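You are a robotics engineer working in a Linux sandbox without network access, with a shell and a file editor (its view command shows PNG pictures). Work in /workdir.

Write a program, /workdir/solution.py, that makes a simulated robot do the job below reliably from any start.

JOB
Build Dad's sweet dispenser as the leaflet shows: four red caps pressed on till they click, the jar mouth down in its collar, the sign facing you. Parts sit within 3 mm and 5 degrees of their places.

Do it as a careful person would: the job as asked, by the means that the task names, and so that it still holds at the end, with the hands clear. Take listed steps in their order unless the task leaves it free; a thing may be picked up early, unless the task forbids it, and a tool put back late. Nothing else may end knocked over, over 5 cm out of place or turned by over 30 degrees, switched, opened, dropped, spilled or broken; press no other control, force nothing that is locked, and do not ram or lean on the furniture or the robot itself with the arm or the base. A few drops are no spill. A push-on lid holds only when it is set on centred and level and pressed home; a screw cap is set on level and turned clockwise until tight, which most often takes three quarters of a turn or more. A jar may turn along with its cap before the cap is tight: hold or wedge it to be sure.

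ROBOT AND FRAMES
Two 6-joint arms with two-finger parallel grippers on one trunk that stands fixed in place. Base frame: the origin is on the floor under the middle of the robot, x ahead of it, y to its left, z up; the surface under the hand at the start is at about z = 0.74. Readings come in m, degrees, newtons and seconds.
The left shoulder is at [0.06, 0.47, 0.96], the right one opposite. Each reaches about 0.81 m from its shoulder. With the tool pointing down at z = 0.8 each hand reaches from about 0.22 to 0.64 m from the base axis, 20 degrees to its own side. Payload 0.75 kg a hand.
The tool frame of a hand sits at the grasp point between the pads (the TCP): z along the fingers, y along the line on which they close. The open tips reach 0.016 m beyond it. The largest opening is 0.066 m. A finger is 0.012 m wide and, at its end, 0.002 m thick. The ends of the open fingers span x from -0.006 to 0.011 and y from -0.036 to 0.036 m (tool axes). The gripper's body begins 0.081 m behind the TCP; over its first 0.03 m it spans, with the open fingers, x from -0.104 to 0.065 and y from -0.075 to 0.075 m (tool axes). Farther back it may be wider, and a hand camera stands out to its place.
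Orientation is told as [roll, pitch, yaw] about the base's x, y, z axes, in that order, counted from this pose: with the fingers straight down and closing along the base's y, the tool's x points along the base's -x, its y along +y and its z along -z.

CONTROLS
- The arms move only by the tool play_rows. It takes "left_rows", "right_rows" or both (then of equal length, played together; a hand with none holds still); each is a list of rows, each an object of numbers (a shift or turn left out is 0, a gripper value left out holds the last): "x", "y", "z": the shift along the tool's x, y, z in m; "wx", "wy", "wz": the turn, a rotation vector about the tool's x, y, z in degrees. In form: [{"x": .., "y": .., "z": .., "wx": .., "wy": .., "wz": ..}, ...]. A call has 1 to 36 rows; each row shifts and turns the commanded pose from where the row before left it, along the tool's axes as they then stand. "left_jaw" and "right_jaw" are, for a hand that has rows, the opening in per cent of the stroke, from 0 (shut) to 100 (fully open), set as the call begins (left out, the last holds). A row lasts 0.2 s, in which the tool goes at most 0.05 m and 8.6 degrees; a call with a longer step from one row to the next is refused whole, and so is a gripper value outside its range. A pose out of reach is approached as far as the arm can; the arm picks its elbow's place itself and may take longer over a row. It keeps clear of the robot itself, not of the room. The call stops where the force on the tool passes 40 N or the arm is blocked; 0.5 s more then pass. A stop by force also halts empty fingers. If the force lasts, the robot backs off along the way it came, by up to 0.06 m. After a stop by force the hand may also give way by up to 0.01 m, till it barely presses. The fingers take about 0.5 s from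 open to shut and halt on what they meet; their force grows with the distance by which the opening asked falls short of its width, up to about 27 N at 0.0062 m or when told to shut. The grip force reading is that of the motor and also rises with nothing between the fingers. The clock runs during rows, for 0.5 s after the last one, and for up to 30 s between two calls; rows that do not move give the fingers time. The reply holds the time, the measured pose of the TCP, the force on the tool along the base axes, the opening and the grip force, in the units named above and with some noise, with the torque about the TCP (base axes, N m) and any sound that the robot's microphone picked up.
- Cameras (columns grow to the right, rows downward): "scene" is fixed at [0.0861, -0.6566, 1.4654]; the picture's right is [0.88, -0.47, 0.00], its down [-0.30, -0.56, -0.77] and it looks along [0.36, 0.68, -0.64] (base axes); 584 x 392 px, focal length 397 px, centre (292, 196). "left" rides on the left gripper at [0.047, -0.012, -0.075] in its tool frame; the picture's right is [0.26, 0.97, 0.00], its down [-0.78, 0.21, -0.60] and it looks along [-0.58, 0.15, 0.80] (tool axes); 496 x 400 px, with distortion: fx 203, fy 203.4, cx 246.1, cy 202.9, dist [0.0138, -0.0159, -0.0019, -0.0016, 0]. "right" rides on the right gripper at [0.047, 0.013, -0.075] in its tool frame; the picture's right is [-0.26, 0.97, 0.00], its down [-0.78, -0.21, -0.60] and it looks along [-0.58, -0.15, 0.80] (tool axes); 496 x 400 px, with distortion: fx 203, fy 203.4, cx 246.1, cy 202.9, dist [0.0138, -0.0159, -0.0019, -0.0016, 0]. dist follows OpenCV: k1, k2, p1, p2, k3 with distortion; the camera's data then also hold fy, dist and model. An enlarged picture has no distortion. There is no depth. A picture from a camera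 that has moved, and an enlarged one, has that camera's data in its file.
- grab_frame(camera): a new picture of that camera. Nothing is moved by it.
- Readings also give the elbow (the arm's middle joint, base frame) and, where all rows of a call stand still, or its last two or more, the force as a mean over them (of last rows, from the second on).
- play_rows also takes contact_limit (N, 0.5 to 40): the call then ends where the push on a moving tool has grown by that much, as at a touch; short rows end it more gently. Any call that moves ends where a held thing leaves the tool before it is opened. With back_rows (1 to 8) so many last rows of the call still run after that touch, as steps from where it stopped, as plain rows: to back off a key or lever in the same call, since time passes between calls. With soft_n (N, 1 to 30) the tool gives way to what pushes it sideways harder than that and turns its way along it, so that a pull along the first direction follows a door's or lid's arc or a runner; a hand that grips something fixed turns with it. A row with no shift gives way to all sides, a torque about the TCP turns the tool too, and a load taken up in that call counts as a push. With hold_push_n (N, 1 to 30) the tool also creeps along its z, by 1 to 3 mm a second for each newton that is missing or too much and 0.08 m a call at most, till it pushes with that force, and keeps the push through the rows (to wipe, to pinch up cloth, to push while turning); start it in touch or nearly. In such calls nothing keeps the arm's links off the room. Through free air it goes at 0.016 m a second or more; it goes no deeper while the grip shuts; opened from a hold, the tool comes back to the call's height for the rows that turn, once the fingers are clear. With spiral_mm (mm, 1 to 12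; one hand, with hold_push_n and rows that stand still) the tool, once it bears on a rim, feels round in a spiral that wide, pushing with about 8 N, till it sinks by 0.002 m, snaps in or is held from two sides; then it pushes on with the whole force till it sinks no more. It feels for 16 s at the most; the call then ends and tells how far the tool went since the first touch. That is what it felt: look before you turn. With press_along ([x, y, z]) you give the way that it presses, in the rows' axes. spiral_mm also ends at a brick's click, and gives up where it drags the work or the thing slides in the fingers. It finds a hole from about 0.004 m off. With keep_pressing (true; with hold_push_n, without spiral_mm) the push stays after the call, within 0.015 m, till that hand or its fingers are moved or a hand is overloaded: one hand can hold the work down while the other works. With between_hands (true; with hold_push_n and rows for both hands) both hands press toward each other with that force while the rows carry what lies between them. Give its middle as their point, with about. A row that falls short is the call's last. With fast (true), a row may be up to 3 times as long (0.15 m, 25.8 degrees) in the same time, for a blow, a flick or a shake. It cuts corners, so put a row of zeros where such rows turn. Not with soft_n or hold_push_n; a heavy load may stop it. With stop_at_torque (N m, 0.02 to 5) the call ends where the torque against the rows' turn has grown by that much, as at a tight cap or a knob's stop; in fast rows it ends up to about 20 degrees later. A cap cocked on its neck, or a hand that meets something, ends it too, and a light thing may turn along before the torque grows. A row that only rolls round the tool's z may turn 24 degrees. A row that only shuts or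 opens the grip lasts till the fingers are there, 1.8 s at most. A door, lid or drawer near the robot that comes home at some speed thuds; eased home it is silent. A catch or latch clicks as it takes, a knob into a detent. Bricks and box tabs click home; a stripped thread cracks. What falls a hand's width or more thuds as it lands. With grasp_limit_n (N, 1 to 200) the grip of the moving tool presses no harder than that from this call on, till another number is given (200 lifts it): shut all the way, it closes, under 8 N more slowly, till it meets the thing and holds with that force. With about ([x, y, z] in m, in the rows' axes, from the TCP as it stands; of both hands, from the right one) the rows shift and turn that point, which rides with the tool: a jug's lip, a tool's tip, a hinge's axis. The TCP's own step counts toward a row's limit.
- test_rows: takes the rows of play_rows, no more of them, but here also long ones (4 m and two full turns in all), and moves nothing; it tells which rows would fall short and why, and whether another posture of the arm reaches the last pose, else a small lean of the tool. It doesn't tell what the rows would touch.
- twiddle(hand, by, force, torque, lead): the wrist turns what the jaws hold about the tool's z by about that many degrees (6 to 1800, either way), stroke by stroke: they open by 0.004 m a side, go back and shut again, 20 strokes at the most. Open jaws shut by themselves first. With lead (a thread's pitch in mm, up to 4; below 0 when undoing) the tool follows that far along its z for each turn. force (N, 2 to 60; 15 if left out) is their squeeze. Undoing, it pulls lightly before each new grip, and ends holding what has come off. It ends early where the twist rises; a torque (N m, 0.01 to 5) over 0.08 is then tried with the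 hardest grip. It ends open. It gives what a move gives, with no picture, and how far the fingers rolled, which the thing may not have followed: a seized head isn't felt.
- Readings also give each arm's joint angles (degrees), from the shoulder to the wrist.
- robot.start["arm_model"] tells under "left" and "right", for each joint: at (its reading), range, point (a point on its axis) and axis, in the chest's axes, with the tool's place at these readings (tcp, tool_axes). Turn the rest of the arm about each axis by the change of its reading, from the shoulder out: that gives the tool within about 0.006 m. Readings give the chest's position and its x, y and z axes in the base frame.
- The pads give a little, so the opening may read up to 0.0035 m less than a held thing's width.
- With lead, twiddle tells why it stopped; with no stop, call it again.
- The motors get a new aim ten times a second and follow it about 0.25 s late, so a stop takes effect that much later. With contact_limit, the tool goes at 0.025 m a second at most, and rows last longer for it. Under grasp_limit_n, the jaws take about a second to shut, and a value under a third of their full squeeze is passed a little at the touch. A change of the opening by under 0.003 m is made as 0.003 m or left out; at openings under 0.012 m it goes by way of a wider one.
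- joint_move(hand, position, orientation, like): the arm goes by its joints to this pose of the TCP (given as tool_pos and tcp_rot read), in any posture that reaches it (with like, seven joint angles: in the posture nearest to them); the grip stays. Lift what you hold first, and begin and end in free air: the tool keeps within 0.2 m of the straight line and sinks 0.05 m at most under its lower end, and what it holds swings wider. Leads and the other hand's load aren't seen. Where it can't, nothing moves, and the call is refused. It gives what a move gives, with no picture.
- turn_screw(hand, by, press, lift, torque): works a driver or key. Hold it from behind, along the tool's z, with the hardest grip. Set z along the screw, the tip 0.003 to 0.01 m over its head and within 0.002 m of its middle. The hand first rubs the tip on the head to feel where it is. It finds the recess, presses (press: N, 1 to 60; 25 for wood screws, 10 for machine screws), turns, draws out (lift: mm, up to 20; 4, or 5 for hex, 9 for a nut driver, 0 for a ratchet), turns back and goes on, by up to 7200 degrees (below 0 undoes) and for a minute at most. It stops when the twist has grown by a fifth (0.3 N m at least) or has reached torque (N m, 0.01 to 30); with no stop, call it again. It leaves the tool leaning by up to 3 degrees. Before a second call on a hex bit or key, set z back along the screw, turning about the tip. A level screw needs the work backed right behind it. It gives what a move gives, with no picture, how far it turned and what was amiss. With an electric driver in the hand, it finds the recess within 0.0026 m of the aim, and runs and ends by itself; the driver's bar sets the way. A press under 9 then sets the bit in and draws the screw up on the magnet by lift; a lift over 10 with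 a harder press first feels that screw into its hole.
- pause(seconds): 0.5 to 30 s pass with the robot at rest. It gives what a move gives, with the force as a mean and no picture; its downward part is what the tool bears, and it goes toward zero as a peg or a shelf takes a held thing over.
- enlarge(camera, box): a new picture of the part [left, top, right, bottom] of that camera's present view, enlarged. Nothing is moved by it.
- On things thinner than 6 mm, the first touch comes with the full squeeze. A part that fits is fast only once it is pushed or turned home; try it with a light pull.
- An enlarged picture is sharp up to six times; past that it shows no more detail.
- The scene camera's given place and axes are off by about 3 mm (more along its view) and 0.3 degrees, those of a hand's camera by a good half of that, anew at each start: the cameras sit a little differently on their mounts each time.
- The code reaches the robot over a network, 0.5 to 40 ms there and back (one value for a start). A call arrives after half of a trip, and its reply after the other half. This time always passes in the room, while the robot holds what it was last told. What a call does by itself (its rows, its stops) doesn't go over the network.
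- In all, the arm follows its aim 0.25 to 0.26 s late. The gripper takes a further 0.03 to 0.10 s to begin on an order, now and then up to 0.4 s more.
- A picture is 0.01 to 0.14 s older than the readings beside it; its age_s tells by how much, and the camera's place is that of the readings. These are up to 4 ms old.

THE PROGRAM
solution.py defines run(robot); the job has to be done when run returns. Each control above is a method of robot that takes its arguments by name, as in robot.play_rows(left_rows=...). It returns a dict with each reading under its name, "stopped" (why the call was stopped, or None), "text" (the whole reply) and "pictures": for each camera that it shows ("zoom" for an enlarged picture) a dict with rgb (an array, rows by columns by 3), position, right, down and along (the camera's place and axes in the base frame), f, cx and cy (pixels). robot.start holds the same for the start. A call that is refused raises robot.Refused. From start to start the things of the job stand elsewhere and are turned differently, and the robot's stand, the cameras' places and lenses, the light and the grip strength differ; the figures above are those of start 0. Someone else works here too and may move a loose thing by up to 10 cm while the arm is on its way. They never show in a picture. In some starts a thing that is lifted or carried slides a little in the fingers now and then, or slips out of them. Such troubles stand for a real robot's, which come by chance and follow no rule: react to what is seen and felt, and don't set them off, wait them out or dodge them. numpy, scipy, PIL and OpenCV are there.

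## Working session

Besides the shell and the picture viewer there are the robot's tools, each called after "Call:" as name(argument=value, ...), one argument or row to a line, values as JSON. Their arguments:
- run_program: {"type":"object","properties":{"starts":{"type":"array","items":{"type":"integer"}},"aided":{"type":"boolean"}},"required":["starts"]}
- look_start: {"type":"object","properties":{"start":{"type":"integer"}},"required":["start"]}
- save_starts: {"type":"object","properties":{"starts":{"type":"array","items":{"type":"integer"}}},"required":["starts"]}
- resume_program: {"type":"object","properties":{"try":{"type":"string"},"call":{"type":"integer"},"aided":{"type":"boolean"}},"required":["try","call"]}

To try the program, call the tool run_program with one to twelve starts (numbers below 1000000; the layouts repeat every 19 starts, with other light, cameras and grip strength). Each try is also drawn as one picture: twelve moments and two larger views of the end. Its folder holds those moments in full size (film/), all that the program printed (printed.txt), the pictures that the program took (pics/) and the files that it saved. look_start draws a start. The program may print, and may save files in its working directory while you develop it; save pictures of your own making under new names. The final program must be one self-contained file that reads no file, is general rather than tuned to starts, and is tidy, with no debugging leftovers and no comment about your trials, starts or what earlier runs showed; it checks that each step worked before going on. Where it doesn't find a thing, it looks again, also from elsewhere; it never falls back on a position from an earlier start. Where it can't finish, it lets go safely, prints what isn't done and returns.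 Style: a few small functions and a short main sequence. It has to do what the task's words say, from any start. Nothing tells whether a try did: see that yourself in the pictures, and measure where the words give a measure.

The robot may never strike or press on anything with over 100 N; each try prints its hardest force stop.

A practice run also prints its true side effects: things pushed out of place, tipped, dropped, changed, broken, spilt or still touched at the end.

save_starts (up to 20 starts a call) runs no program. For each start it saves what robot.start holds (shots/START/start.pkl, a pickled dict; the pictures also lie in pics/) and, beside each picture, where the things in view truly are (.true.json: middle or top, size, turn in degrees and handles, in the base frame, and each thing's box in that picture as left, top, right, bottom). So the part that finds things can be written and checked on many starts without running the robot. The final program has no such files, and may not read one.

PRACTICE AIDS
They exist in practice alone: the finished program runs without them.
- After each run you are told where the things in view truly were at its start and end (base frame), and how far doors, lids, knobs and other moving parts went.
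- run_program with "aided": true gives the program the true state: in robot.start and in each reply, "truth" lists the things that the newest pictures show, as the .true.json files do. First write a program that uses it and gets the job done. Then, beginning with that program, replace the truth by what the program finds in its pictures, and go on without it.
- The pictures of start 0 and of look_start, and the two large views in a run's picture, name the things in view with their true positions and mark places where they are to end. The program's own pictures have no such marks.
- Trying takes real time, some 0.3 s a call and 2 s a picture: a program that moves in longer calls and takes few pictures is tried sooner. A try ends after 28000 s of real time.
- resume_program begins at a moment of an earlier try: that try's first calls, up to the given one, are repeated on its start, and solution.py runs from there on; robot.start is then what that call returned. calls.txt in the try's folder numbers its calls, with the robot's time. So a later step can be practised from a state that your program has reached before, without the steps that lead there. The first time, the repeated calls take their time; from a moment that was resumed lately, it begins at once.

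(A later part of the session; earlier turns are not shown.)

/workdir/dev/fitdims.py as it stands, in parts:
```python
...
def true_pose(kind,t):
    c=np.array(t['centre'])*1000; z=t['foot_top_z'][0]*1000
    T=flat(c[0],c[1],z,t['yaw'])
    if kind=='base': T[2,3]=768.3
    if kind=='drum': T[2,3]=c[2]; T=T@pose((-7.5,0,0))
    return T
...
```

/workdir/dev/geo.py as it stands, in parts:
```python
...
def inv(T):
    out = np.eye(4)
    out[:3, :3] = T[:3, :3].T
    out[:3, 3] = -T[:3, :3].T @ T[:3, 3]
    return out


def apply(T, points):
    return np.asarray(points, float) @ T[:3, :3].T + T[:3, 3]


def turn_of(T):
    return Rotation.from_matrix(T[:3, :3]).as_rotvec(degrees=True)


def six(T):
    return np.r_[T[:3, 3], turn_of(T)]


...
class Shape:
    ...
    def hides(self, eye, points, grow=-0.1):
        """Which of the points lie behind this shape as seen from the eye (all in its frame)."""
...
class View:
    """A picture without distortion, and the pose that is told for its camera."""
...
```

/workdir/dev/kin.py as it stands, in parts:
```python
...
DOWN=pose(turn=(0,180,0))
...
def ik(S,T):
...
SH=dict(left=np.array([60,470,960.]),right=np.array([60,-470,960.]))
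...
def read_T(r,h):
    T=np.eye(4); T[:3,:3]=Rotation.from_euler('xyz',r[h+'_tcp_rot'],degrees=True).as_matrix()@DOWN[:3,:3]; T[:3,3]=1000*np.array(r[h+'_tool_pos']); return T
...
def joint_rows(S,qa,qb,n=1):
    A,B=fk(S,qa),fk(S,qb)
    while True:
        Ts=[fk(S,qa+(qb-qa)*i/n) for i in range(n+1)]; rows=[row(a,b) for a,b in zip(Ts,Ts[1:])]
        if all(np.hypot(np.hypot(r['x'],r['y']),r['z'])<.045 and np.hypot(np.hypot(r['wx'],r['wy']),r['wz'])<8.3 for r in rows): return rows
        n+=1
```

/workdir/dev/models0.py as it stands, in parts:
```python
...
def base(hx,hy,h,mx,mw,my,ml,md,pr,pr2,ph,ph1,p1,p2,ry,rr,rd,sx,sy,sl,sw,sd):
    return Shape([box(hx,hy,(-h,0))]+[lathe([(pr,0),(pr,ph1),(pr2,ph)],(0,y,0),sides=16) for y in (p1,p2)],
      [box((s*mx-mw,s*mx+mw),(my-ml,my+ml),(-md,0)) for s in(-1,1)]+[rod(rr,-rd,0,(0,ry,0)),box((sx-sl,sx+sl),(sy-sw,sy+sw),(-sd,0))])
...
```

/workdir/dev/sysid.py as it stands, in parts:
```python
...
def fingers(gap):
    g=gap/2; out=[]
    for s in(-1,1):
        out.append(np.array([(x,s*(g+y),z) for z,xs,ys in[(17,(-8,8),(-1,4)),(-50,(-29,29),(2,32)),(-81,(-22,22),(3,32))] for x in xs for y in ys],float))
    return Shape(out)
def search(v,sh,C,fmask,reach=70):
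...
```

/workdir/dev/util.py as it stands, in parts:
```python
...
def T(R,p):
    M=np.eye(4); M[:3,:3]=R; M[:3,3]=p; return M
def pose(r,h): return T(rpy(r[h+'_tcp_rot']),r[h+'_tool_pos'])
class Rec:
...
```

```bash
cd /workdir; cat dev/geo.py dev/kin.py dev/models0.py
```

```text
import numpy as np
import cv2
from scipy.spatial import ConvexHull
from scipy.spatial.transform import Rotation

# ---------------------------------------------------------------- poses (4 x 4, lengths in mm)


def pose(shift=(0, 0, 0), turn=(0, 0, 0)):
    """A pose from a shift and a rotation vector in degrees."""
    T = np.eye(4)
    T[:3, :3] = cv2.Rodrigues(np.radians(np.array(turn, float)))[0]
    T[:3, 3] = shift
    return T


def flat(x, y, z, yaw=0.0):
    return pose((x, y, z), (0, 0, yaw))


def inv(T):
    out = np.eye(4)
    out[:3, :3] = T[:3, :3].T
    out[:3, 3] = -T[:3, :3].T @ T[:3, 3]
    return out


def apply(T, points):
    return np.asarray(points, float) @ T[:3, :3].T + T[:3, 3]


def turn_of(T):
    return Rotation.from_matrix(T[:3, :3]).as_rotvec(degrees=True)


def six(T):
    return np.r_[T[:3, 3], turn_of(T)]


def yaw_of(T):
    return np.degrees(np.arctan2(T[1, 0] - T[0, 1], T[0, 0] + T[1, 1]))


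def tilt_of(T):
    return np.degrees(np.arccos(np.clip(T[2, 2], -1, 1)))


def wrap(angle, period=360.0):
    return (angle + period / 2) % period - period / 2


def norm(v):
    return np.linalg.norm(v, axis=-1)


# ---------------------------------------------------------------- shapes


def box(x, y, z):
    """Corners of a box; each side is a (low, high) pair or a half width."""
    x, y, z = [(-s, s) if np.isscalar(s) else s for s in (x, y, z)]
    return np.array([(a, b, c) for a in x for b in y for c in z], float)


def lathe(profile, at=(0, 0, 0), axis=2, sides=32):
    """Corners of a turned solid with a profile of (radius, height) pairs."""
    a = np.arange(sides) * 2 * np.pi / sides
    rings = [np.c_[r * np.cos(a), r * np.sin(a), np.full(sides, h)] for r, h in profile]
    return np.roll(np.vstack(rings), axis - 2, axis=1) + at


def rod(radius, low, high, at=(0, 0, 0), axis=2, sides=32):
    return lathe([(radius, low), (radius, high)], at, axis, sides)


def rounded(half_x, half_y, radius, z, steps=6):
    """A ring of corners: a rectangle with round corners at height z."""
    ring = []
    for k, (sx, sy) in enumerate([(1, 1), (-1, 1), (-1, -1), (1, -1)]):
        for a in np.radians(np.linspace(90 * k, 90 * k + 90, steps)):
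            ring.append((sx * (half_x - radius) + radius * np.cos(a), sy * (half_y - radius) + radius * np.sin(a), z))
    return np.array(ring)


class Solid:
    """A convex solid: its face planes and its edges with the normals beside them."""

    def __init__(self, corners):
        hull = ConvexHull(corners)
        self.corners = corners
        self.planes = np.unique(hull.equations.round(5), axis=0)
        edges = {}
        for f, (ids, others) in enumerate(zip(hull.simplices, hull.neighbors)):
            for k, g in enumerate(others):
                n1, n2 = hull.equations[f, :3], hull.equations[g, :3]
                if n1 @ n2 < 0.9999:
                    edges[tuple(sorted(np.delete(ids, k)))] = (n1, n2)
        self.edges = [(corners[i], corners[j], *edges[i, j]) for i, j in sorted(edges)]

    def depth(self, points):
        """Signed distance, nearly; below 0 inside."""
        return (points @ self.planes[:, :3].T + self.planes[:, 3]).max(-1)

    def crossing(self, eye, rays, grow):
        """Where rays enter and leave the solid, as parts of their length."""
        slope = rays @ self.planes[:, :3].T
        slope[np.abs(slope) < 1e-9] = 1e-9
        t = (grow - self.planes[:, :3] @ eye - self.planes[:, 3]) / slope
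        return np.where(slope < 0, t, -np.inf).max(1), np.where(slope > 0, t, np.inf).min(1)


class Shape:
    """Convex solids with convex cuts, and points along all edges that a camera may see."""

    def __init__(self, adds, cuts=(), step=2.53, clear=False):
        self.adds, self.cuts, self.clear = [Solid(c) for c in adds], [Solid(c) for c in cuts], clear
        self.corners = np.vstack(adds)
        rows = []
        for solid in self.adds + self.cuts:
            for a, b, n1, n2 in solid.edges:
                smooth, length = n1 @ n2 > 0.88, norm(b - a)
                if smooth and solid in self.cuts:
                    continue
                count = int(length / step) + 1
                for t in (np.arange(count) + 0.5) / count:
                    rows.append(np.r_[a + t * (b - a), (b - a) / length, n1, n2, smooth, length / count])
        rows = np.array(rows)
        across = np.cross(rows[:, 3:6], rows[:, 6:9])
        filled = sum(self.holds(rows[:, :3] + 0.15 * (np.cos(a) * rows[:, 6:9] + np.sin(a) * across)).astype(int)
                     for a in (np.arange(16) + 0.5) * np.pi / 8)
        rows = rows[(filled > 0) & (filled < 16) & ((filled != 8) | (rows[:, 12] > 0))]
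        self.points, self.along, self.n1, self.n2 = rows[:, 0:3], rows[:, 3:6], rows[:, 6:9], rows[:, 9:12]
        self.smooth, self.length = rows[:, 12] > 0, rows[:, 13]

    def holds(self, points):
        inside = np.any([s.depth(points) < 0 for s in self.adds], axis=0)
        for cut in self.cuts:
            inside &= cut.depth(points) > 0
        return inside

    def hides(self, eye, points, grow=-0.1):
        """Which of the points lie behind this shape as seen from the eye (all in its frame)."""
        rays = points - eye
        cuts = [c.crossing(eye, rays, 0.1) for c in self.cuts]
        hidden = np.zeros(len(points), bool)
        for solid in self.adds:
            enter, leave = solid.crossing(eye, rays, grow)
            enter, leave = np.maximum(enter, 0), np.minimum(leave, 0.999)
            for t in [enter] + [out for _, out in cuts]:
                solid_here = (t >= enter) & (t < leave)
                for a, b in cuts:
                    solid_here &= (t < a) | (t >= b)
                hidden |= solid_here
        return hidden

    def outline(self, eye):
        """Indices of the edge points that show from the eye."""
        rays = self.points - eye
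        rim = (rays * self.n1).sum(1) * (rays * self.n2).sum(1) < 0
        ids = np.flatnonzero(~self.smooth | rim)
        return ids[~self.hides(eye, self.points[ids])]


# ---------------------------------------------------------------- pictures


class View:
    """A picture without distortion, and the pose that is told for its camera."""

    def __init__(self, data):
        self.rgb, self.f, self.centre = data["rgb"], data["f"], np.array([data["cx"], data["cy"]]) - 0.5
        self.size = np.array(self.rgb.shape[1::-1])
        self.told = np.eye(4)
        self.told[:3, :3] = Rotation.from_matrix(np.c_[data["right"], data["down"], data["along"]]).as_matrix()
        self.told[:3, 3] = 1000 * np.asarray(data["position"])
        self.tone = cv2.GaussianBlur(np.sqrt(self.rgb.astype(np.float32)) * 16, (0, 0), 0.7)

    def project(self, points):
        return self.f * points[..., :2] / np.maximum(points[..., 2:], 1.0) + self.centre

    def inside(self, pixels, margin=3):
        return ((pixels > margin) & (pixels < self.size - 1 - margin)).all(-1)

    def normals(self, points, along):
        tangent = self.project(points + 0.1 * along) - self.project(points - 0.1 * along)
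        size = norm(tangent) + 1e-9
        return tangent[:, ::-1] * [1, -1] / size[:, None], size / 0.2

    def edges_near(self, pixels, normals, reach, keep=4):
        """Offsets and strengths of the strongest colour steps across each pixel."""
        s = np.arange(-reach - 2, reach + 2.1, 1.0)
        profile = 0
        for t in (-2, -1, 0, 1, 2):
            at = (pixels + t * normals[:, ::-1] * [1, -1])[:, None] + s[:, None] * normals[:, None]
            at = at.astype(np.float32)
            profile = profile + cv2.remap(self.tone, at[..., 0], at[..., 1], cv2.INTER_LINEAR, None, cv2.BORDER_REPLICATE)
        g = norm(profile[:, 2:] - profile[:, :-2]) / 10
        left, mid, right = g[:, :-2], g[:, 1:-1], g[:, 2:]
        peak = np.where((mid > left) & (mid >= right), mid, 0)
        offset = s[2:-2] + 0.5 * (right - left) / np.maximum(2 * mid - left - right, 1e-6)
        best = np.argsort(-peak, axis=1)[:, :keep]
        return np.take_along_axis(offset, best, 1), np.take_along_axis(peak, best, 1)
from geo import *
DOWN=pose(turn=(0,180,0))
LINKS=[((0,0,0),2),((0,0,0),1),((60,0,300),1),((0,0,0),2),((0,0,300),1),((0,0,0),2)]
TOOL=199.7
def frames(S,q):
    T=pose(S); out=[]
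    for (sh,ax),a in zip(LINKS,q):
        T=T@pose(sh,np.eye(3)[ax]*a); out.append(T)
    return out+[T@pose((0,0,TOOL))]
def fk(S,q): return frames(S,q)[-1]
def ik(S,T):
    w=T[:3,3]-TOOL*T[:3,2]-S; d=norm(w); L1=np.hypot(60,300); L2=300
    if d>L1+L2-0.5 or d<100: return None
    q0=np.degrees(np.arctan2(w[1],w[0])); off=np.degrees(np.arctan2(60,300))
    up=np.degrees(np.arctan2(np.hypot(w[0],w[1]),w[2])-np.arccos((L1*L1+d*d-L2*L2)/(2*L1*d)))
    bend=np.degrees(np.arccos((d*d-L1*L1-L2*L2)/(2*L1*L2)))
    q1=up-off; q2=bend+off
    R=(pose(turn=(0,0,q0))@pose(turn=(0,q1+q2,0)))[:3,:3].T@T[:3,:3]
    q3,q4,q5=Rotation.from_matrix(R).as_euler('ZYZ',degrees=True)
    return np.array([q0,q1,q2,q3,q4,q5])
def jac(S,q):
    F=frames(S,q); J=np.zeros((6,6))
    for i,(sh,ax) in enumerate(LINKS):
        a=F[i][:3,ax]; J[:3,i]=np.cross(a,F[-1][:3,3]-F[i][:3,3])*np.pi/180; J[3:,i]=a
    return J
SH=dict(left=np.array([60,470,960.]),right=np.array([60,-470,960.]))
def read_q(r,h):
    q=np.array(r[h+'_joint angles'])[[0,1,3,4,5,6]]
    return q*([-1,1,1,-1,1,-1] if h=='left' else 1)
def read_T(r,h):
    T=np.eye(4); T[:3,:3]=Rotation.from_euler('xyz',r[h+'_tcp_rot'],degrees=True).as_matrix()@DOWN[:3,:3]; T[:3,3]=1000*np.array(r[h+'_tool_pos']); return T
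def mount(h):
    s=1 if h=='left' else -1
    T=np.eye(4); T[:3,:3]=Rotation.from_matrix(np.c_[[.26*s,.97,0],[-.78,.21*s,-.6],[-.58,.15*s,.8]]).as_matrix(); T[:3,3]=[47,-12.5*s,-75]; return T
def row(A,B):
    d=six(inv(A)@B); return dict(zip(['x','y','z','wx','wy','wz'],map(float,np.r_[d[:3]/1000,d[3:]])))
def joint_rows(S,qa,qb,n=1):
    A,B=fk(S,qa),fk(S,qb)
    while True:
        Ts=[fk(S,qa+(qb-qa)*i/n) for i in range(n+1)]; rows=[row(a,b) for a,b in zip(Ts,Ts[1:])]
        if all(np.hypot(np.hypot(r['x'],r['y']),r['z'])<.045 and np.hypot(np.hypot(r['wx'],r['wy']),r['wz'])<8.3 for r in rows): return rows
        n+=1
from geo import *
PAR=dict(
 base=dict(hx=100,hy=85,h=28,mx=34,mw=9.5,my=25,ml=42.5,md=14,pr=3.7,pr2=2.9,ph=9.5,ph1=7,p1=5,p2=45,ry=-51.2,rr=23.8,rd=4.5,sx=66,sy=-62,sl=25.5,sw=2.5,sd=9),
 board=dict(hx=8.9,hy=41.9,h=112,dy=20,dx=0,dr=3.0,dh=20.5,dh1=18.3,dr2=1.9,gy=34.2,gw=2.55,gd=5.2,gl=60,sw=5.7,sd=31),
 chute=dict(hx=24,hy=42,h0=12,h1=37.8),
 plate=dict(hx=46,hy=42,h=11.9,ox=34,oy=20,orad=3.85,ro=28.5,ri=24.4,ch=26,rb=18),
 drum=dict(r=23,hl=23.8,ar=4.9,a0=-46,k0=48,k1=61,kr=16,kb=2,pr=9),
 dish=dict(r0=21,r1=27,h=17.5,ri=25.1,rf=20.2,fl=3),
 cap=dict(r=8,h=15.5,h1=11.7,r2=5.5,h2=14,r1=7.1),
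 panel=dict(hx=29.5,hy=2,h=59.5),
 sign=dict(hx=25,hy=2,h=46),
 jar=dict(hw=27,cr=11,h=95,h1=92.4,hw2=25.1,s1=28.7,s0=16.2,nr=22.6),
)
def base(hx,hy,h,mx,mw,my,ml,md,pr,pr2,ph,ph1,p1,p2,ry,rr,rd,sx,sy,sl,sw,sd):
    return Shape([box(hx,hy,(-h,0))]+[lathe([(pr,0),(pr,ph1),(pr2,ph)],(0,y,0),sides=16) for y in (p1,p2)],
      [box((s*mx-mw,s*mx+mw),(my-ml,my+ml),(-md,0)) for s in(-1,1)]+[rod(rr,-rd,0,(0,ry,0)),box((sx-sl,sx+sl),(sy-sw,sy+sw),(-sd,0))])
def board(hx,hy,h,dy,dx,dr,dh,dh1,dr2,gy,gw,gd,gl,sw,sd):
    return Shape([box(hx,hy,(0,h))]+[lathe([(dr,h),(dr,h+dh1),(dr2,h+dh)],(dx,s*dy,0),sides=16) for s in(-1,1)],
      [box((hx-gd,hx),(s*gy-gw,s*gy+gw),(h-gl,h)) for s in(-1,1)]+[box(hx,sw,(h-sd,h))])
def chute(hx,hy,h0,h1):
    return Shape([np.array([(x,y,z) for x in(-hx,hx) for y,z in[(-hy,0),(hy,0),(hy,h1),(-hy,h0)]],float)])
def plate(hx,hy,h,ox,oy,orad,ro,ri,ch,rb):
    return Shape([box(hx,hy,(0,h)),rod(ro,h,ch)],[rod(ri,h,ch),rod(rb,0,h)]+[rod(orad,0,h,(a*ox,b*oy,0),sides=16) for a in(-1,1) for b in(-1,1)])
def drum(r,hl,ar,a0,k0,k1,kr,kb,pr):
    return Shape([rod(r,-hl,hl,axis=0),rod(ar,a0,k0,axis=0,sides=16),lathe([(kr-kb,k0),(kr,k0+kb),(kr,k1-kb),(kr-kb,k1)],axis=0)])
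def dish(r0,r1,h,ri,rf,fl):
    return Shape([lathe([(r0,0),(r1,h)])],[lathe([(rf,fl),(ri,h)])])
def cap(r,h,h1,r2,h2,r1):
    return Shape([lathe([(r,0),(r,h1),(r1,h2),(r2,h)],sides=24)])
def panel(hx,hy,h): return Shape([box(hx,hy,(0,h))])
sign=panel
def jar(hw,cr,h,h1,hw2,s1,s0,nr):
    return Shape([np.vstack([rounded(hw2,hw2,cr-(hw-hw2),h),rounded(hw,hw,cr,h1),rounded(hw,hw,cr,s1),rod(nr,s0,s0)[:32]]),rod(nr,0,s0)])
```

```bash
cd /workdir; cat dev/util.py dev/sysid.py dev/errfit.py dev/fitfinger.py dev/rect.py mont.py; cat shots/1/*scene*.true.json | head -150; ls shots/1
```

```text
import numpy as np, pickle, time
from scipy.spatial.transform import Rotation as Rot
R0=np.diag([-1.,1,-1])
def rpy(a): return Rot.from_euler('xyz',a,degrees=True).as_matrix()@R0
def to_rpy(R): return Rot.from_matrix(R@R0).as_euler('xyz',degrees=True)
def T(R,p):
    M=np.eye(4); M[:3,:3]=R; M[:3,3]=p; return M
def pose(r,h): return T(rpy(r[h+'_tcp_rot']),r[h+'_tool_pos'])
class Rec:
    def __init__(s,robot):
        s.robot=robot; s.log=[('start',{},robot.start)]; s.start=robot.start; s.Refused=robot.Refused; s.last=robot.start
    def __getattr__(s,n):
        def f(**k):
            r=getattr(s.robot,n)(**k); s.log.append((n,k,r))
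            if 'left_tool_pos' in r: s.last=r
            return r
        return f
    def save(s): pickle.dump(s.log,open('log.pkl','wb'))
def rows_between(A,B,step=0.04,turn=8,n=1):
    rv=Rot.from_matrix(A[:3,:3].T@B[:3,:3]).as_rotvec()
    d=B[:3,3]-A[:3,3]
    n=max(n,int(np.ceil(np.linalg.norm(d)/step)),int(np.ceil(np.degrees(np.linalg.norm(rv))/turn)))
    rows=[]
    for i in range(n):
        R=A[:3,:3]@Rot.from_rotvec(rv*i/n).as_matrix()
        v=R.T@d/n; w=np.degrees(rv/n)
        rows.append(dict(zip(['x','y','z','wx','wy','wz'],map(float,list(v)+list(w)))))
    return rows
import sys,pickle; sys.path.insert(0,'/workdir/dev')
from kin import *
import models0 as M, fitdims as F
from rect import paste
np.set_printoptions(precision=1,suppress=True,linewidth=200)
def fingers(gap):
    g=gap/2; out=[]
    for s in(-1,1):
        out.append(np.array([(x,s*(g+y),z) for z,xs,ys in[(17,(-8,8),(-1,4)),(-50,(-29,29),(2,32)),(-81,(-22,22),(3,32))] for x in xs for y in ys],float))
    return Shape(out)
def search(v,sh,C,fmask,reach=70):
    t=cv2.GaussianBlur(v.tone,(0,0),2.0); gx=cv2.Sobel(t,-1,1,0)/8; gy=cv2.Sobel(t,-1,0,1)/8; best=[]
    for roll in(-6,-4,-2,0,2,4,6):
      for k in (0.96,1,1.04):
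        C1=pose(turn=C[:3,3]/norm(C[:3,3])*roll)@C; C1[:3,3]*=k
        ids=sh.outline(inv(C1)[:3,3])[::4]; P=apply(C1,sh.points[ids]); px=v.project(P); n,_=v.normals(P,sh.along[ids]@C1[:3,:3].T)
        s=np.arange(-reach,reach+1,3); S=np.stack(np.meshgrid(s,s),-1).reshape(-1,2)
        q=np.clip(np.round(px[None]+S[:,None]).astype(int),0,v.size-1)
        r=norm(gx[q[...,1],q[...,0]]*n[:,0,None]+gy[q[...,1],q[...,0]]*n[:,1,None])*~fmask[q[...,1],q[...,0]]
        sc=np.minimum(r,3).mean(1); b=S[sc.argmax()]
        a=C1[:3,3]/norm(C1[:3,3]); c=C1[:3,3]+np.r_[b*C1[2,3]/v.f,0]; c/=norm(c)
        best.append((sc.max(),pose(turn=np.degrees(np.cross(a,c)))@C1))
    return max(best,key=lambda b:b[0])[1]
def fit(v,sh,C,mask):
    for sig in[8,6,5,4,3,3,2,2,1.5,1,1,1]:
        ids,px,n,r,w,G,J=F.meas(v,sh,C,int(2*sig+2),sig,lambda P:mask(apply(C,P)))
        H=J.T@(J*w[:,None])+1e-2*np.eye(6); d=np.linalg.solve(H,J.T@(w*r)); C=C@pose(d[:3],d[3:])
    return C,px,w,r
if __name__=='__main__':
    L=pickle.load(open(sys.argv[1],'rb')); sh=M.base(**M.PAR['base']); fg=fingers(66)
    tr=L[0][2]['truth']; tr=tr['things'] if isinstance(tr,dict) else tr
    B=F.true_pose('base',[t for t in tr if 'oak' in t['name']][0]); out=[]; ims=[]; prev=None
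    for n,k,r in L:
        if 'left_tool_pos' in r: last=r
        if n!='enlarge': continue
        h=k['camera']
        if h=='scene': break
        v=View(r['pictures']['zoom']); m=inv(read_T(last,h))@v.told
        mask=lambda P:~fg.hides(m[:3,3],apply(m,P),1.0)
        yy,xx=np.mgrid[:400:4,:496:4]; rays=np.c_[(np.c_[xx.ravel(),yy.ravel()]-v.centre)/v.f,np.ones(xx.size)]*300
        fm=cv2.resize((~mask(rays)).reshape(xx.shape).astype('u1'),(496,400))>0
        C=search(v,sh,inv(v.told)@B,fm); C,px,w,res=fit(v,sh,C,mask)
        cam=B@inv(C); tool=cam@inv(m); rd=read_T(last,h); q=read_q(last,h)
        qt=ik(SH[h],tool); qr=ik(SH[h],rd)
        print(h[0],q.round(0),'dp',tool[:3,3]-rd[:3,3],'dr',turn_of(tool@inv(rd)),'dq',qt-qr,'q %.2f'%np.mean(w>0.05))
        out.append(dict(h=h,cam=cam,told=v.told,rd=rd,q=qr,m=m,good=np.mean(w>.05),f=last[h+'_contact_force'],tq=last[h+'_wrist_torque'])); ims.append(F.draw(v,px,w))
    pickle.dump(out,open(sys.argv[1].replace('log.pkl','sysid.pkl'),'wb')); paste(ims[::8],1500)
import sys,pickle; sys.path.insert(0,'/workdir/dev')
from kin import *
from scipy.optimize import least_squares
np.set_printoptions(precision=2,suppress=True,linewidth=200)
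D=pickle.load(open(sys.argv[1],'rb'))
def grav(S,q):
    F=frames(S,q); ms=[(F[1],(10,0,200),.8),(F[2],(0,0,110),.8),(F[3],(0,0,250),.1),(F[4],(0,0,50),.3),(F[5],(-15,0,100),.6)]
    t=np.zeros(6)
    for i,(sh,ax) in enumerate(LINKS):
        for k,(T,c,m) in enumerate(ms):
            if k+1>=i: t[i]+=np.cross(apply(T,c)-F[i][:3,3],[0,0,-9.81e-3*m])@F[i][:3,ax]
    return t
def fkg(S,q,geo):
    T=pose(S)
    for i,((sh,ax),a) in enumerate(zip(LINKS,q)): T=T@pose(np.array(sh)+geo[i],np.eye(3)[ax]*a)
    return T@pose((0,0,TOOL))
for h in SH:
    d=[x for x in D if x['h']==h and x['good']>.85]; S=SH[h]
    for x in d: x['g']=grav(S,x['q'])
    for name,use in [('off+mount+world',[0,1,2]),('+grav',[0,1,2,3]),('+sign',[0,1,2,3,4]),('+scale',[0,1,2,5]),('+grav+scale',[0,1,2,3,5]),('+geo',[0,1,2,3,6])]:
        sig=np.r_[[5]*6,[3,3,3,.3,.3,.3],[10,10,10,.3,.3,.5],[2]*6,[1]*6,[3]*6,[5]*18]
        on=np.concatenate([np.full(6 if i<6 else 18,i in use) for i in range(7)])
        def res(p,full=True):
            z=np.zeros(len(on)); z[on]=p; out=[]
            for x in d:
                q=x['q']+z[:6]+z[18:24]*x['g']+z[24:30]*np.tanh(x['g']/.05)+z[30:36]*(x['q']-np.mean([y['q'] for y in d],0))/100
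                T=pose(z[12:15]+S,z[15:18])@fkg(np.zeros(3),q,z[36:].reshape(6,3))@pose(z[6:9],z[9:12])
                out.append(six(inv(T)@x['cam']@inv(x['m'])))
            out=np.array(out)
            return np.r_[(out/[.5,.5,.5,.12,.12,.12]).ravel(),p/sig[on]] if full else (out,z)
        s=least_squares(res,np.zeros(on.sum()),loss='soft_l1'); o,z=res(s.x,False)
        print(h,name,'rms',o.std(0),'|',*[z[6*i:6*i+(6 if i<6 else 18)] for i in use])
import sys,pickle,glob; sys.path.insert(0,'/workdir/dev')
from kin import *
from rect import paste
from scipy.optimize import least_squares
np.set_printoptions(precision=2,suppress=True,linewidth=200)
def corners(p,gap,s):
    xa,xb,b0,b1,ca,cb,d0,d1,zt=p; g=gap/2
    return np.array([(x,s*(g+y),z) for z,xs,ys in[(zt,(xa,xb),(b0,b1)),(-40,(ca,cb),(d0,d1))] for x in xs for y in ys],float)
V=[]
for i,fn in enumerate(sorted(glob.glob('runs/012_*/log.pkl'))):
    for n,k,r in pickle.load(open(fn,'rb')):
        if 'left_tool_pos' in r: last=r
        if n=='enlarge':
            h=k['camera']; v=View(r['pictures']['zoom']); m=inv(read_T(last,h))@v.told; gap=last[h+'_finger_gap']*1000
            g=cv2.GaussianBlur(v.rgb.astype('f4'),(0,0),.8); dark=((g.max(2)<72)&(g[...,0]-g[...,2]<14)&(g[...,1]-g[...,0]<8)).astype('u1')
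            dark=cv2.morphologyEx(dark,cv2.MORPH_OPEN,np.ones((3,3)))
            cs=[c[:,0] for c in cv2.findContours(dark,cv2.RETR_EXTERNAL,cv2.CHAIN_APPROX_NONE)[0] if len(c)>400]; c=np.vstack(cs).astype(float)
            tips=v.project(apply(inv(m),[(2,s*gap/2,16) for s in(-1,1)])); d=np.min([norm(c-t) for t in tips],0)
            c=c[(d<(85 if gap<30 else 110))&v.inside(c)][::2]
            V.append((2*i+(h=='right'),v,m,gap,c))
def sd(poly,c):
    h=ConvexHull(poly); return (c@h.equations[:,:2].T+h.equations[:,2]).max(1)
def res(z):
    out=[]
    for k,v,m,gap,c in V:
        C=inv(m)@pose(z[18+6*k:21+6*k],z[21+6*k:24+6*k])
        out.append(np.min([sd(v.project(apply(C,corners(z[9*j:9*j+9],gap,s))),c) for j,s in enumerate((-1,1))],0)+.5)
    o=z[18:].reshape(-1,6)
    return np.r_[np.concatenate(out),(o/[1.5,1.5,1.5,.15,.15,.15]).ravel()*3,(z[:18]-z0[:18])/5]
z0=np.r_[[-4,7,0,2,-22,25,3,22,16]*2,np.zeros(24)]
s=least_squares(res,z0,loss='soft_l1',f_scale=1); z=s.x; print(z[:9],z[9:18],z[18:].reshape(-1,6),np.percentile(np.abs(s.fun),[50,90]),sep='\n')
ims=[]
for k,v,m,gap,c in V:
    im=np.clip(255*(v.rgb/255.)**.6,0,255).astype('u1'); C=inv(m)@pose(z[18+6*k:21+6*k],z[21+6*k:24+6*k])
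    for j,sg in enumerate((-1,1)):
        px=v.project(apply(C,corners(z[9*j:9*j+9],gap,sg))); cv2.polylines(im,[np.round(px[ConvexHull(px).vertices]*16).astype('i4')],True,(0,255,0),1,cv2.LINE_AA,4)
    ims.append(im)
paste([ims[i] for i in(0,4,7)],1510)
import numpy as np, cv2, pickle
def rectify(p,O,U,V,ur,vr,s=4,grid=10):
    us=np.arange(ur[0],ur[1],1/s); vs=np.arange(vr[1],vr[0],-1/s)
    X=O+us[None,:,None]*1e-3*U+vs[:,None,None]*1e-3*V
    d=X-p['position']; z=d@p['along']
    mx=p['cx']+p['f']*(d@p['right'])/z-0.5; my=p['cy']+p['f']*(d@p['down'])/z-0.5
    im=cv2.remap(p['rgb'],mx.astype('f4'),my.astype('f4'),cv2.INTER_CUBIC)
    im=np.clip(im*1.4,0,255).astype('u1')
    ov=im.copy()
    for u in range(int(np.ceil(ur[0]/grid))*grid,int(ur[1]),grid):
        x=int((u-ur[0])*s); cv2.line(ov,(x,0),(x,im.shape[0]),(255,255,0),1)
        if u%20==0: cv2.putText(im,str(u),(x,10),0,0.35,(255,255,255)); cv2.putText(ov,str(u),(x,10),0,0.35,(255,255,255))
    for v in range(int(np.ceil(vr[0]/grid))*grid,int(vr[1]),grid):
        y=int((vr[1]-v)*s); cv2.line(ov,(0,y),(im.shape[1],y),(255,255,0),1)
        if v%20==0: cv2.putText(im,str(v),(0,y),0,0.35,(255,255,255)); cv2.putText(ov,str(v),(0,y),0,0.35,(255,255,255))
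    return cv2.addWeighted(im,0.75,ov,0.25,0)
def frame(t):
    a=np.radians(t['yaw']); return np.array(t['centre']),np.array([np.cos(a),np.sin(a),0]),np.array([-np.sin(a),np.cos(a),0]),np.array([0,0,1.])
def get(s,name,k=0):
    tr,out=pickle.load(open(f'/workdir/runs/006_start{s}/zooms.pkl','rb'))
    return [(t,p) for t,p in out if name in t['name']][k]
def paste(ims,W,out='/tmp/m.png'):
    M=np.zeros((9000,W,3),'u1'); x=y=h=0
    for im in ims:
        if x+im.shape[1]>W: x=0; y+=h; h=0
        M[y:y+im.shape[0],x:x+im.shape[1]]=im; x+=im.shape[1]+4; h=max(h,im.shape[0]+4)
    cv2.imwrite(out,M[:y+h,:,::-1])
import sys
from PIL import Image, ImageDraw
def mont(fs,cols,out='/tmp/m.png',scale=1.0,label=True):
    ims=[Image.open(f).convert('RGB') for f in fs]
    W=max(i.size[0] for i in ims);H=max(i.size[1] for i in ims)
    M=Image.new('RGB',(W*cols,H*((len(ims)+cols-1)//cols)))
    for i,im in enumerate(ims):
        if label: ImageDraw.Draw(im).text((3,3),fs[i].split('/')[-1],fill=(255,255,0))
        M.paste(im,((i%cols)*W,(i//cols)*H))
    if scale!=1: M=M.resize((int(M.size[0]*scale),int(M.size[1]*scale)),Image.LANCZOS)
    M.save(out)
if __name__=='__main__':
    mont(sys.argv[3:],int(sys.argv[1]),scale=float(sys.argv[2]))
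pics
start.pklcat: 'shots/1/*scene*.true.json': No such file or directory
```

View /workdir/start0/pics/000_scene.png

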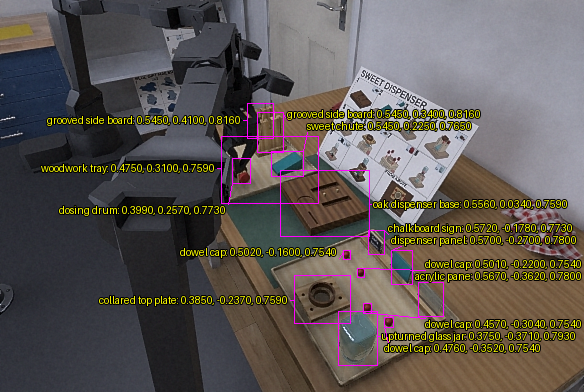

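```bash
cd /workdir; python3 dev/errfit.py runs/007_start7/sysid.pkl 2>&1 | head -4; python3 - <<'E'
import pickle,sys,numpy as np
sys.path.insert(0,'dev')
from kin import *
np.set_printoptions(precision=1,suppress=True,linewidth=200)
D=pickle.load(open('runs/007_start7/sysid.pkl','rb'))
for x in D[::3]:
    tool=x['cam']@inv(x['m']); print(x['h'],x['q'].round(),tool[:3,3]-x['rd'][:3,3],turn_of(tool@inv(x['rd'])))
E
ls shots/1/pics; cat shots/1/pics/*scene*.true.json | tr -d ' \n' | cut -c1-2500
```

```text
left off+mount+world rms [0.48 0.53 0.56 0.12 0.11 0.06] | [ 0.22 -0.05  0.23 -1.76 -2.22  3.85] [ 1.24  0.66  1.62 -0.09 -0.16  0.01] [-3.94  3.08  2.22  0.    0.27  0.  ]
left +grav rms [0.48 0.53 0.55 0.12 0.11 0.06] | [ 0.22 -0.1  -0.05 -1.76 -2.2   3.86] [ 1.26  0.65  1.46 -0.09 -0.16  0.01] [-3.9   3.03  2.    0.02  0.27  0.  ] [ 0.    0.    0.07 -0.03 -0.17  0.09]
left +sign rms [0.47 0.52 0.56 0.12 0.11 0.06] | [ 0.21 -0.1   0.01 -1.76 -2.2   3.85] [ 1.27  0.65  1.43 -0.09 -0.16  0.01] [-3.78  2.99  1.94  0.    0.26  0.  ] [-0.    0.    0.06 -0.33 -0.21  0.09] [-0.   -0.    0.    0.06  0.   -0.  ]
left +scale rms [0.41 0.5  0.52 0.12 0.11 0.06] | [ 0.21 -0.24  0.16 -1.71 -2.03  3.84] [ 1.11  0.57  1.95 -0.09 -0.18  0.01] [-3.8   2.71  1.36  0.06  0.35  0.  ] [0.34 0.55 0.46 0.15 0.27 0.09]
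left [-49.  34.  51. -19.  81. -56.] [-1.2 -5.8  3.5] [-2.5 -1.1 -2.6]
left [-70.  27.  64.   3. 100. -54.] [-7.3 -3.4 -2.4] [-2.6  1.6 -3.6]
left [-76.  27.  66.  11.  75. -94.] [-7.4 -3.9 -0.7] [-1.5  0.6 -3.7]
left [-61.   3.  91.  -4.  79. -33.] [-5.2 -3.7  0. ] [-2.7 -0.  -3.3]
left [-68.  35.  46.  -8.  96. -92.] [-6.4 -4.9  1.7] [-3.   0.7 -3.4]
left [-77.  31.  63.  16.  88. -26.] [-6.4 -3.  -2.8] [-1.4  1.7 -4. ]
left [-62.  20.  79.  26.  83.   8.] [-3.7 -2.5 -3.6] [-1.2  1.7 -4. ]
left [-72.  31.  59.   7.  95.  30.] [-4.7 -4.1 -1.4] [-2.3  1.8 -3.9]
right [ 67. -11. 114. -21.  74. -29.] [10.   3.7  8.7] [-3.5 -4.6  4.1]
right [ 68.   3. 106.  -8.  56. 102.] [1.3 7.6 1. ] [-3.2 -5.   4.7]
right [ 50.  23.  77. -26.  91. -10.] [ 7.4  3.3 10.4] [-4.6 -2.6  3.8]
right [51.  3. 93. -4. 93. 43.] [11.1 69.   9. ] [-8.7 -2.7  2.5]
right [43. 30. 53.  9. 94. 28.] [-0.1  0.2 -4.2] [-4.6 -3.7  2.4]
right [60.  3. 96. -4. 83. -9.] [7.1 0.  2.3] [-3.7 -4.3  3.9]
right [ 59.  -5. 108.  -0.  74.  28.] [4.8 0.2 0.8] [-3.6 -4.5  4.3]
000_left.json
000_left.png
000_left.true.json
000_right.json
000_right.png
000_right.true.json
000_scene.json
000_scene.png
000_scene.true.json
{"time_s":0.0,"things":[{"name":"oakdispenserbase","centre":[0.553,0.0,0.759],"size":[0.2,0.17,0.039],"yaw":-90.0,"tilt":0,"foot_top_z":[0.74,0.779],"box":[275,166,357,239]},{"name":"sweetchute","centre":[0.545,0.225,0.765],"size":[0.048,0.084,0.038],"yaw":-90.0,"tilt":0,"foot_top_z":[0.746,0.784],"box":[226,170,250,203]},{"name":"groovedsideboard","centre":[0.545,0.34,0.816],"size":[0.018,0.084,0.132],"yaw":-90.0,"tilt":0,"foot_top_z":[0.75,0.882],"box":[185,152,206,195]},{"name":"groovedsideboard","centre":[0.545,0.41,0.816],"size":[0.018,0.084,0.132],"yaw":-90.0,"tilt":0,"foot_top_z":[0.75,0.882],"box":[160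,147,182,190]},{"name":"dosingdrum","centre":[0.399,0.257,0.773],"size":[0.107,0.046,0.046],"yaw":-90.0,"tilt":9,"foot_top_z":[0.747,0.799]},{"name":"dispenserpanel","centre":[0.58,-0.27,0.78],"size":[0.059,0.004,0.06],"yaw":-90.0,"tilt":0,"foot_top_z":[0.75,0.809],"box":[403,204,428,215]},{"name":"acrylicpane","centre":[0.58,-0.362,0.78],"size":[0.059,0.004,0.06],"yaw":-90.0,"tilt":0,"foot_top_z":[0.75,0.809],"box":[436,210,461,221]},{"name":"collaredtopplate","centre":[0.402,-0.218,0.759],"size":[0.092,0.084,0.026],"yaw":30.0,"tilt":0,"foot_top_z":[0.746,0.772],"box":[381,250,405,282]},{"name":"upturnedglassjar","centre":[0.419,-0.362,0.793],"size":[0.054,0.054,0.095],"yaw":-16.0,"tilt":0,"foot_top_z":[0.746,0.841],"box":[429,257,459,286]},{"name":"sweetdish","centre":[0.383,0.409,0.755],"size":[0.054,0.053,0.018],"yaw":-122.0,"tilt":0,"foot_top_z":[0.746,0.764],"box":[149,220,168,238]},{"name":"chalkboardsign","centre":[0.58,-0.178,0.773],"size":[0.05,0.004,0.046],"yaw":-90.0,"tilt":0,"foot_top_z":[0.75,0.796],"box":[372,199,392,208]},{"name":"dowelcap","centre":[0.51,-0.162,0.754],"size":[0.016,0.016,0.016],"yaw":-90.0,"tilt":0,"foot_top_z":[0.746,0.762]},{"name":"dowelcap","centre":[0.483,-0.322,0.754],"size":[0.016,0.016,0.016],"yaw":-179.0,"tilt":0,"foot_top_z":[0.746,0.762],"box":[423,246,430,253]},{"name":"dowelcap","centre":[0.51,-0.222,0.754],"size":[0.016,0.016,0.016],"yaw":-90.0,"tilt":0,"foot_top_z":[0.746,0.762],"box":[389,230,395,236]},{"name":"dowelcap","centre":[0.51,-0.282,0.754],"size":[0.016,0.016,0.016],"yaw":-90.0,"tilt":0,"foot_top_z":[0.746,0.762],"box":[410,234,417,241]},{"name":"fittingstray","centre":[0.475,-0.27,0.751],"size":[0.3,0.29,0.022],"yaw":-90.0,"tilt":0,"foot_top_z":[0.74,0.762],"box":[344,189,468,313]}]}
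```

```bash
cd /workdir; cat > solution.py <<'E'
import sys; sys.path.insert(0,'/workdir/dev')
from kin import *
import util, sysid, models0 as M, fitdims as F
np.set_printoptions(precision=1,suppress=True,linewidth=200)
def run(robot):
    R=util.Rec(robot); h='right'; S=SH[h]
    tr=robot.start['truth']; tr=tr['things'] if isinstance(tr,dict) else tr
    B=F.true_pose('base',[t for t in tr if 'oak' in t['name']][0]); print(six(B))
    st=dict(cmd=read_T(robot.start,h))
    def go(T,n=1,**k):
        rows=joint_rows(S,ik(S,st['cmd']),ik(S,T),n); 
        for i in range(0,len(rows),36): r=R.play_rows(**{h+'_rows':rows[i:i+36]},**k)
        st['cmd']=T; print(r['stopped'],read_T(r,h)[:3,3]-T[:3,3],r[h+'_contact_force'],r[h+'_finger_gap']); return r
    G=B@pose((0,25,6))@pose(turn=(0,0,90))@DOWN
    H=pose((0,0,60))@G
    r=go(H); v=View(R.enlarge(camera=h,box=[100,60,400,302])['pictures']['zoom']); m=inv(read_T(r,h))@v.told
    sh=M.base(**M.PAR['base']); fg=sysid.fingers(66); mask=lambda P:~fg.hides(m[:3,3],apply(m,P),1.0)
    C=sysid.search(v,sh,inv(v.told)@B,np.zeros((400,496),bool)); C,px,w,res=sysid.fit(v,sh,C,mask)
    tool=B@inv(C)@inv(m); E=tool@inv(read_T(r,h)); print('good',np.mean(w>.05),six(inv(H)@tool))
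    go(inv(E)@H,**{h+'_jaw':95}); go(inv(E)@G,8); r=R.play_rows(**{h+'_rows':[{}]*4,h+'_jaw':0}); print(r[h+'_finger_gap'])
    G2=pose((-90,0,0))@G
    go(inv(E)@G2,12); G3=G2@pose(turn=(0,0,45)); go(inv(E)@G3,12)
    R.play_rows(**{h+'_rows':[{}]*3,h+'_jaw':95}); go(inv(E)@pose((0,0,80))@G3,6); R.grab_frame(camera='scene')
E
python3 - <<'E'
import json
for s in (7,):
    for t in json.load(open(f'/workdir/shots/{s}/pics/000_scene.true.json'))['things']: print(t['name'],t['centre'],t['yaw'])
E
```

```text
oak dispenser base [0.426, -0.079, 0.759] -95.0
sweet chute [0.452, 0.13, 0.765] -89.0
grooved side board [0.45, 0.245, 0.816] -89.0
grooved side board [0.448, 0.315, 0.816] -89.0
dosing drum [0.306, 0.16, 0.773] -89.0
dispenser panel [0.48, -0.37, 0.78] -90.0
acrylic pane [0.48, -0.462, 0.78] -90.0
collared top plate [0.3, -0.29, 0.759] -90.0
upturned glass jar [0.286, -0.485, 0.793] 28.0
sweet dish [0.327, 0.321, 0.755] -107.0
chalkboard sign [0.48, -0.278, 0.773] -90.0
dowel cap [0.41, -0.262, 0.754] -90.0
dowel cap [0.336, -0.367, 0.754] 124.0
dowel cap [0.41, -0.322, 0.754] -90.0
dowel cap [0.337, -0.427, 0.754] -82.0
fittings tray [0.375, -0.37, 0.751] -90.0
```

Call:
run_program(
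  starts=[7],
  aided=true,
)

```text
start 7: the program ran to its end; ended at 17 s after 10 calls; force stops 0; side effects: none; picture: runs/013_start7/film.png
truly, at the start (base frame, m): oak dispenser base middle [0.426, -0.079, 0.759], turned -95.0 degrees; sweet chute middle [0.452, 0.13, 0.765], turned -89.0 degrees; grooved side board middle [0.45, 0.245, 0.816], turned -89.0 degrees; grooved side board middle [0.448, 0.315, 0.816], turned -89.0 degrees; dosing drum middle [0.306, 0.16, 0.773], turned -89.0 degrees; dispenser panel middle [0.48, -0.37, 0.78], turned -90.0 degrees; acrylic pane middle [0.48, -0.462, 0.78], turned -90.0 degrees; collared top plate middle [0.3, -0.29, 0.759], turned -90.0 degrees; upturned glass jar middle [0.286, -0.485, 0.793], turned 28.0 degrees; sweet dish middle [0.327, 0.321, 0.755], turned -107.0 degrees; chalkboard sign middle [0.48, -0.278, 0.773], turned -90.0 degrees; dowel cap middle [0.41, -0.262, 0.754], turned -90.0 degrees; dowel cap middle [0.336, -0.367, 0.754], turned 124.0 degrees; dowel cap middle [0.41, -0.322, 0.754], turned -90.0 degrees; dowel cap middle [0.337, -0.427, 0.754], turned -82.0 degrees; fittings tray middle [0.375, -0.37, 0.751], turned -90.0 degrees
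truly, at the end (base frame, m): oak dispenser base middle [0.353, -0.065, 0.759], turned -121.0 degrees; sweet chute middle [0.453, 0.133, 0.765], turned -89.0 degrees; grooved side board middle [0.451, 0.248, 0.816], turned -89.0 degrees; grooved side board middle [0.45, 0.318, 0.816], turned -89.0 degrees; dosing drum middle [0.307, 0.162, 0.773], turned -89.0 degrees; dispenser panel middle [0.48, -0.37, 0.78], turned -90.0 degrees; acrylic pane middle [0.48, -0.462, 0.78], turned -90.0 degrees; collared top plate middle [0.3, -0.29, 0.759], turned -90.0 degrees; upturned glass jar middle [0.286, -0.485, 0.793], turned 28.0 degrees; sweet dish middle [0.328, 0.323, 0.755], turned -107.0 degrees; chalkboard sign middle [0.48, -0.278, 0.773], turned -90.0 degrees; dowel cap middle [0.41, -0.262, 0.754], turned -90.0 degrees; dowel cap middle [0.336, -0.367, 0.754], turned 124.0 degrees; dowel cap middle [0.41, -0.322, 0.754], turned -90.0 degrees; dowel cap middle [0.337, -0.427, 0.754], turned -82.0 degrees; sweet dispenser leaflet middle [0.668, -0.056, 0.873], turned -86.0 degrees
[426.  -79.  768.3  -0.   -0.  -95. ]
None [-3.5 -4.5  2. ] [-10.8, -10.1, 0.6] 0.0661
good 0.9581005586592178 [ 4.3 -5.  -1.3  4.9 -3.6 -4.8]
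None [-2.  -0.5  1.2] [1.0, 0.8, 1.5] 0.0631
None [ 5.3 -0.9  4.2] [-0.8, -0.9, 2.9] 0.0631
0.049
None [ 24.6 -13.7  -2.6] [13.7, 6.6, -1.3] 0.0494
None [ 4.6 -5.  -2.9] [3.4, 0.3, -1.3] 0.0543
None [ -3.9  -2.  -12.8] [-1.3, -0.3, -5.2] 0.0623
```

View /workdir/runs/013_start7/film.png

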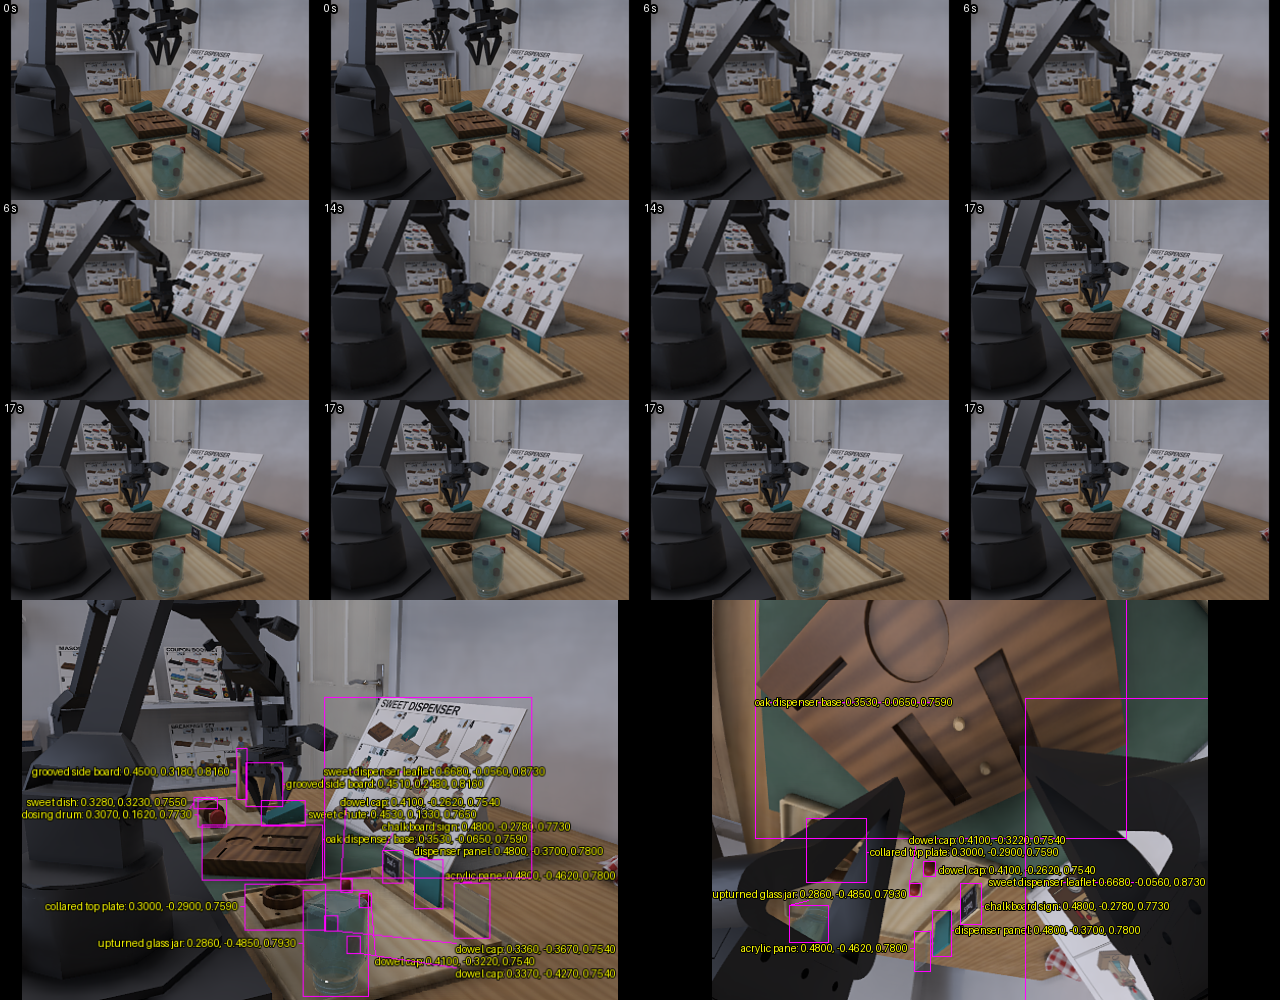

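```bash
cd /workdir
ls runs/013_start7 runs/013_start7/film
```

```text
runs/013_start7:
calls.txt
film
film.png
pics
printed.txt
solution.py

runs/013_start7/film:
00_0s.png
01_0s.png
02_6s.png
03_6s.png
04_6s.png
05_14s.png
06_14s.png
07_17s.png
08_17s.png
09_17s.png
10_17s.png
11_17s.png
```

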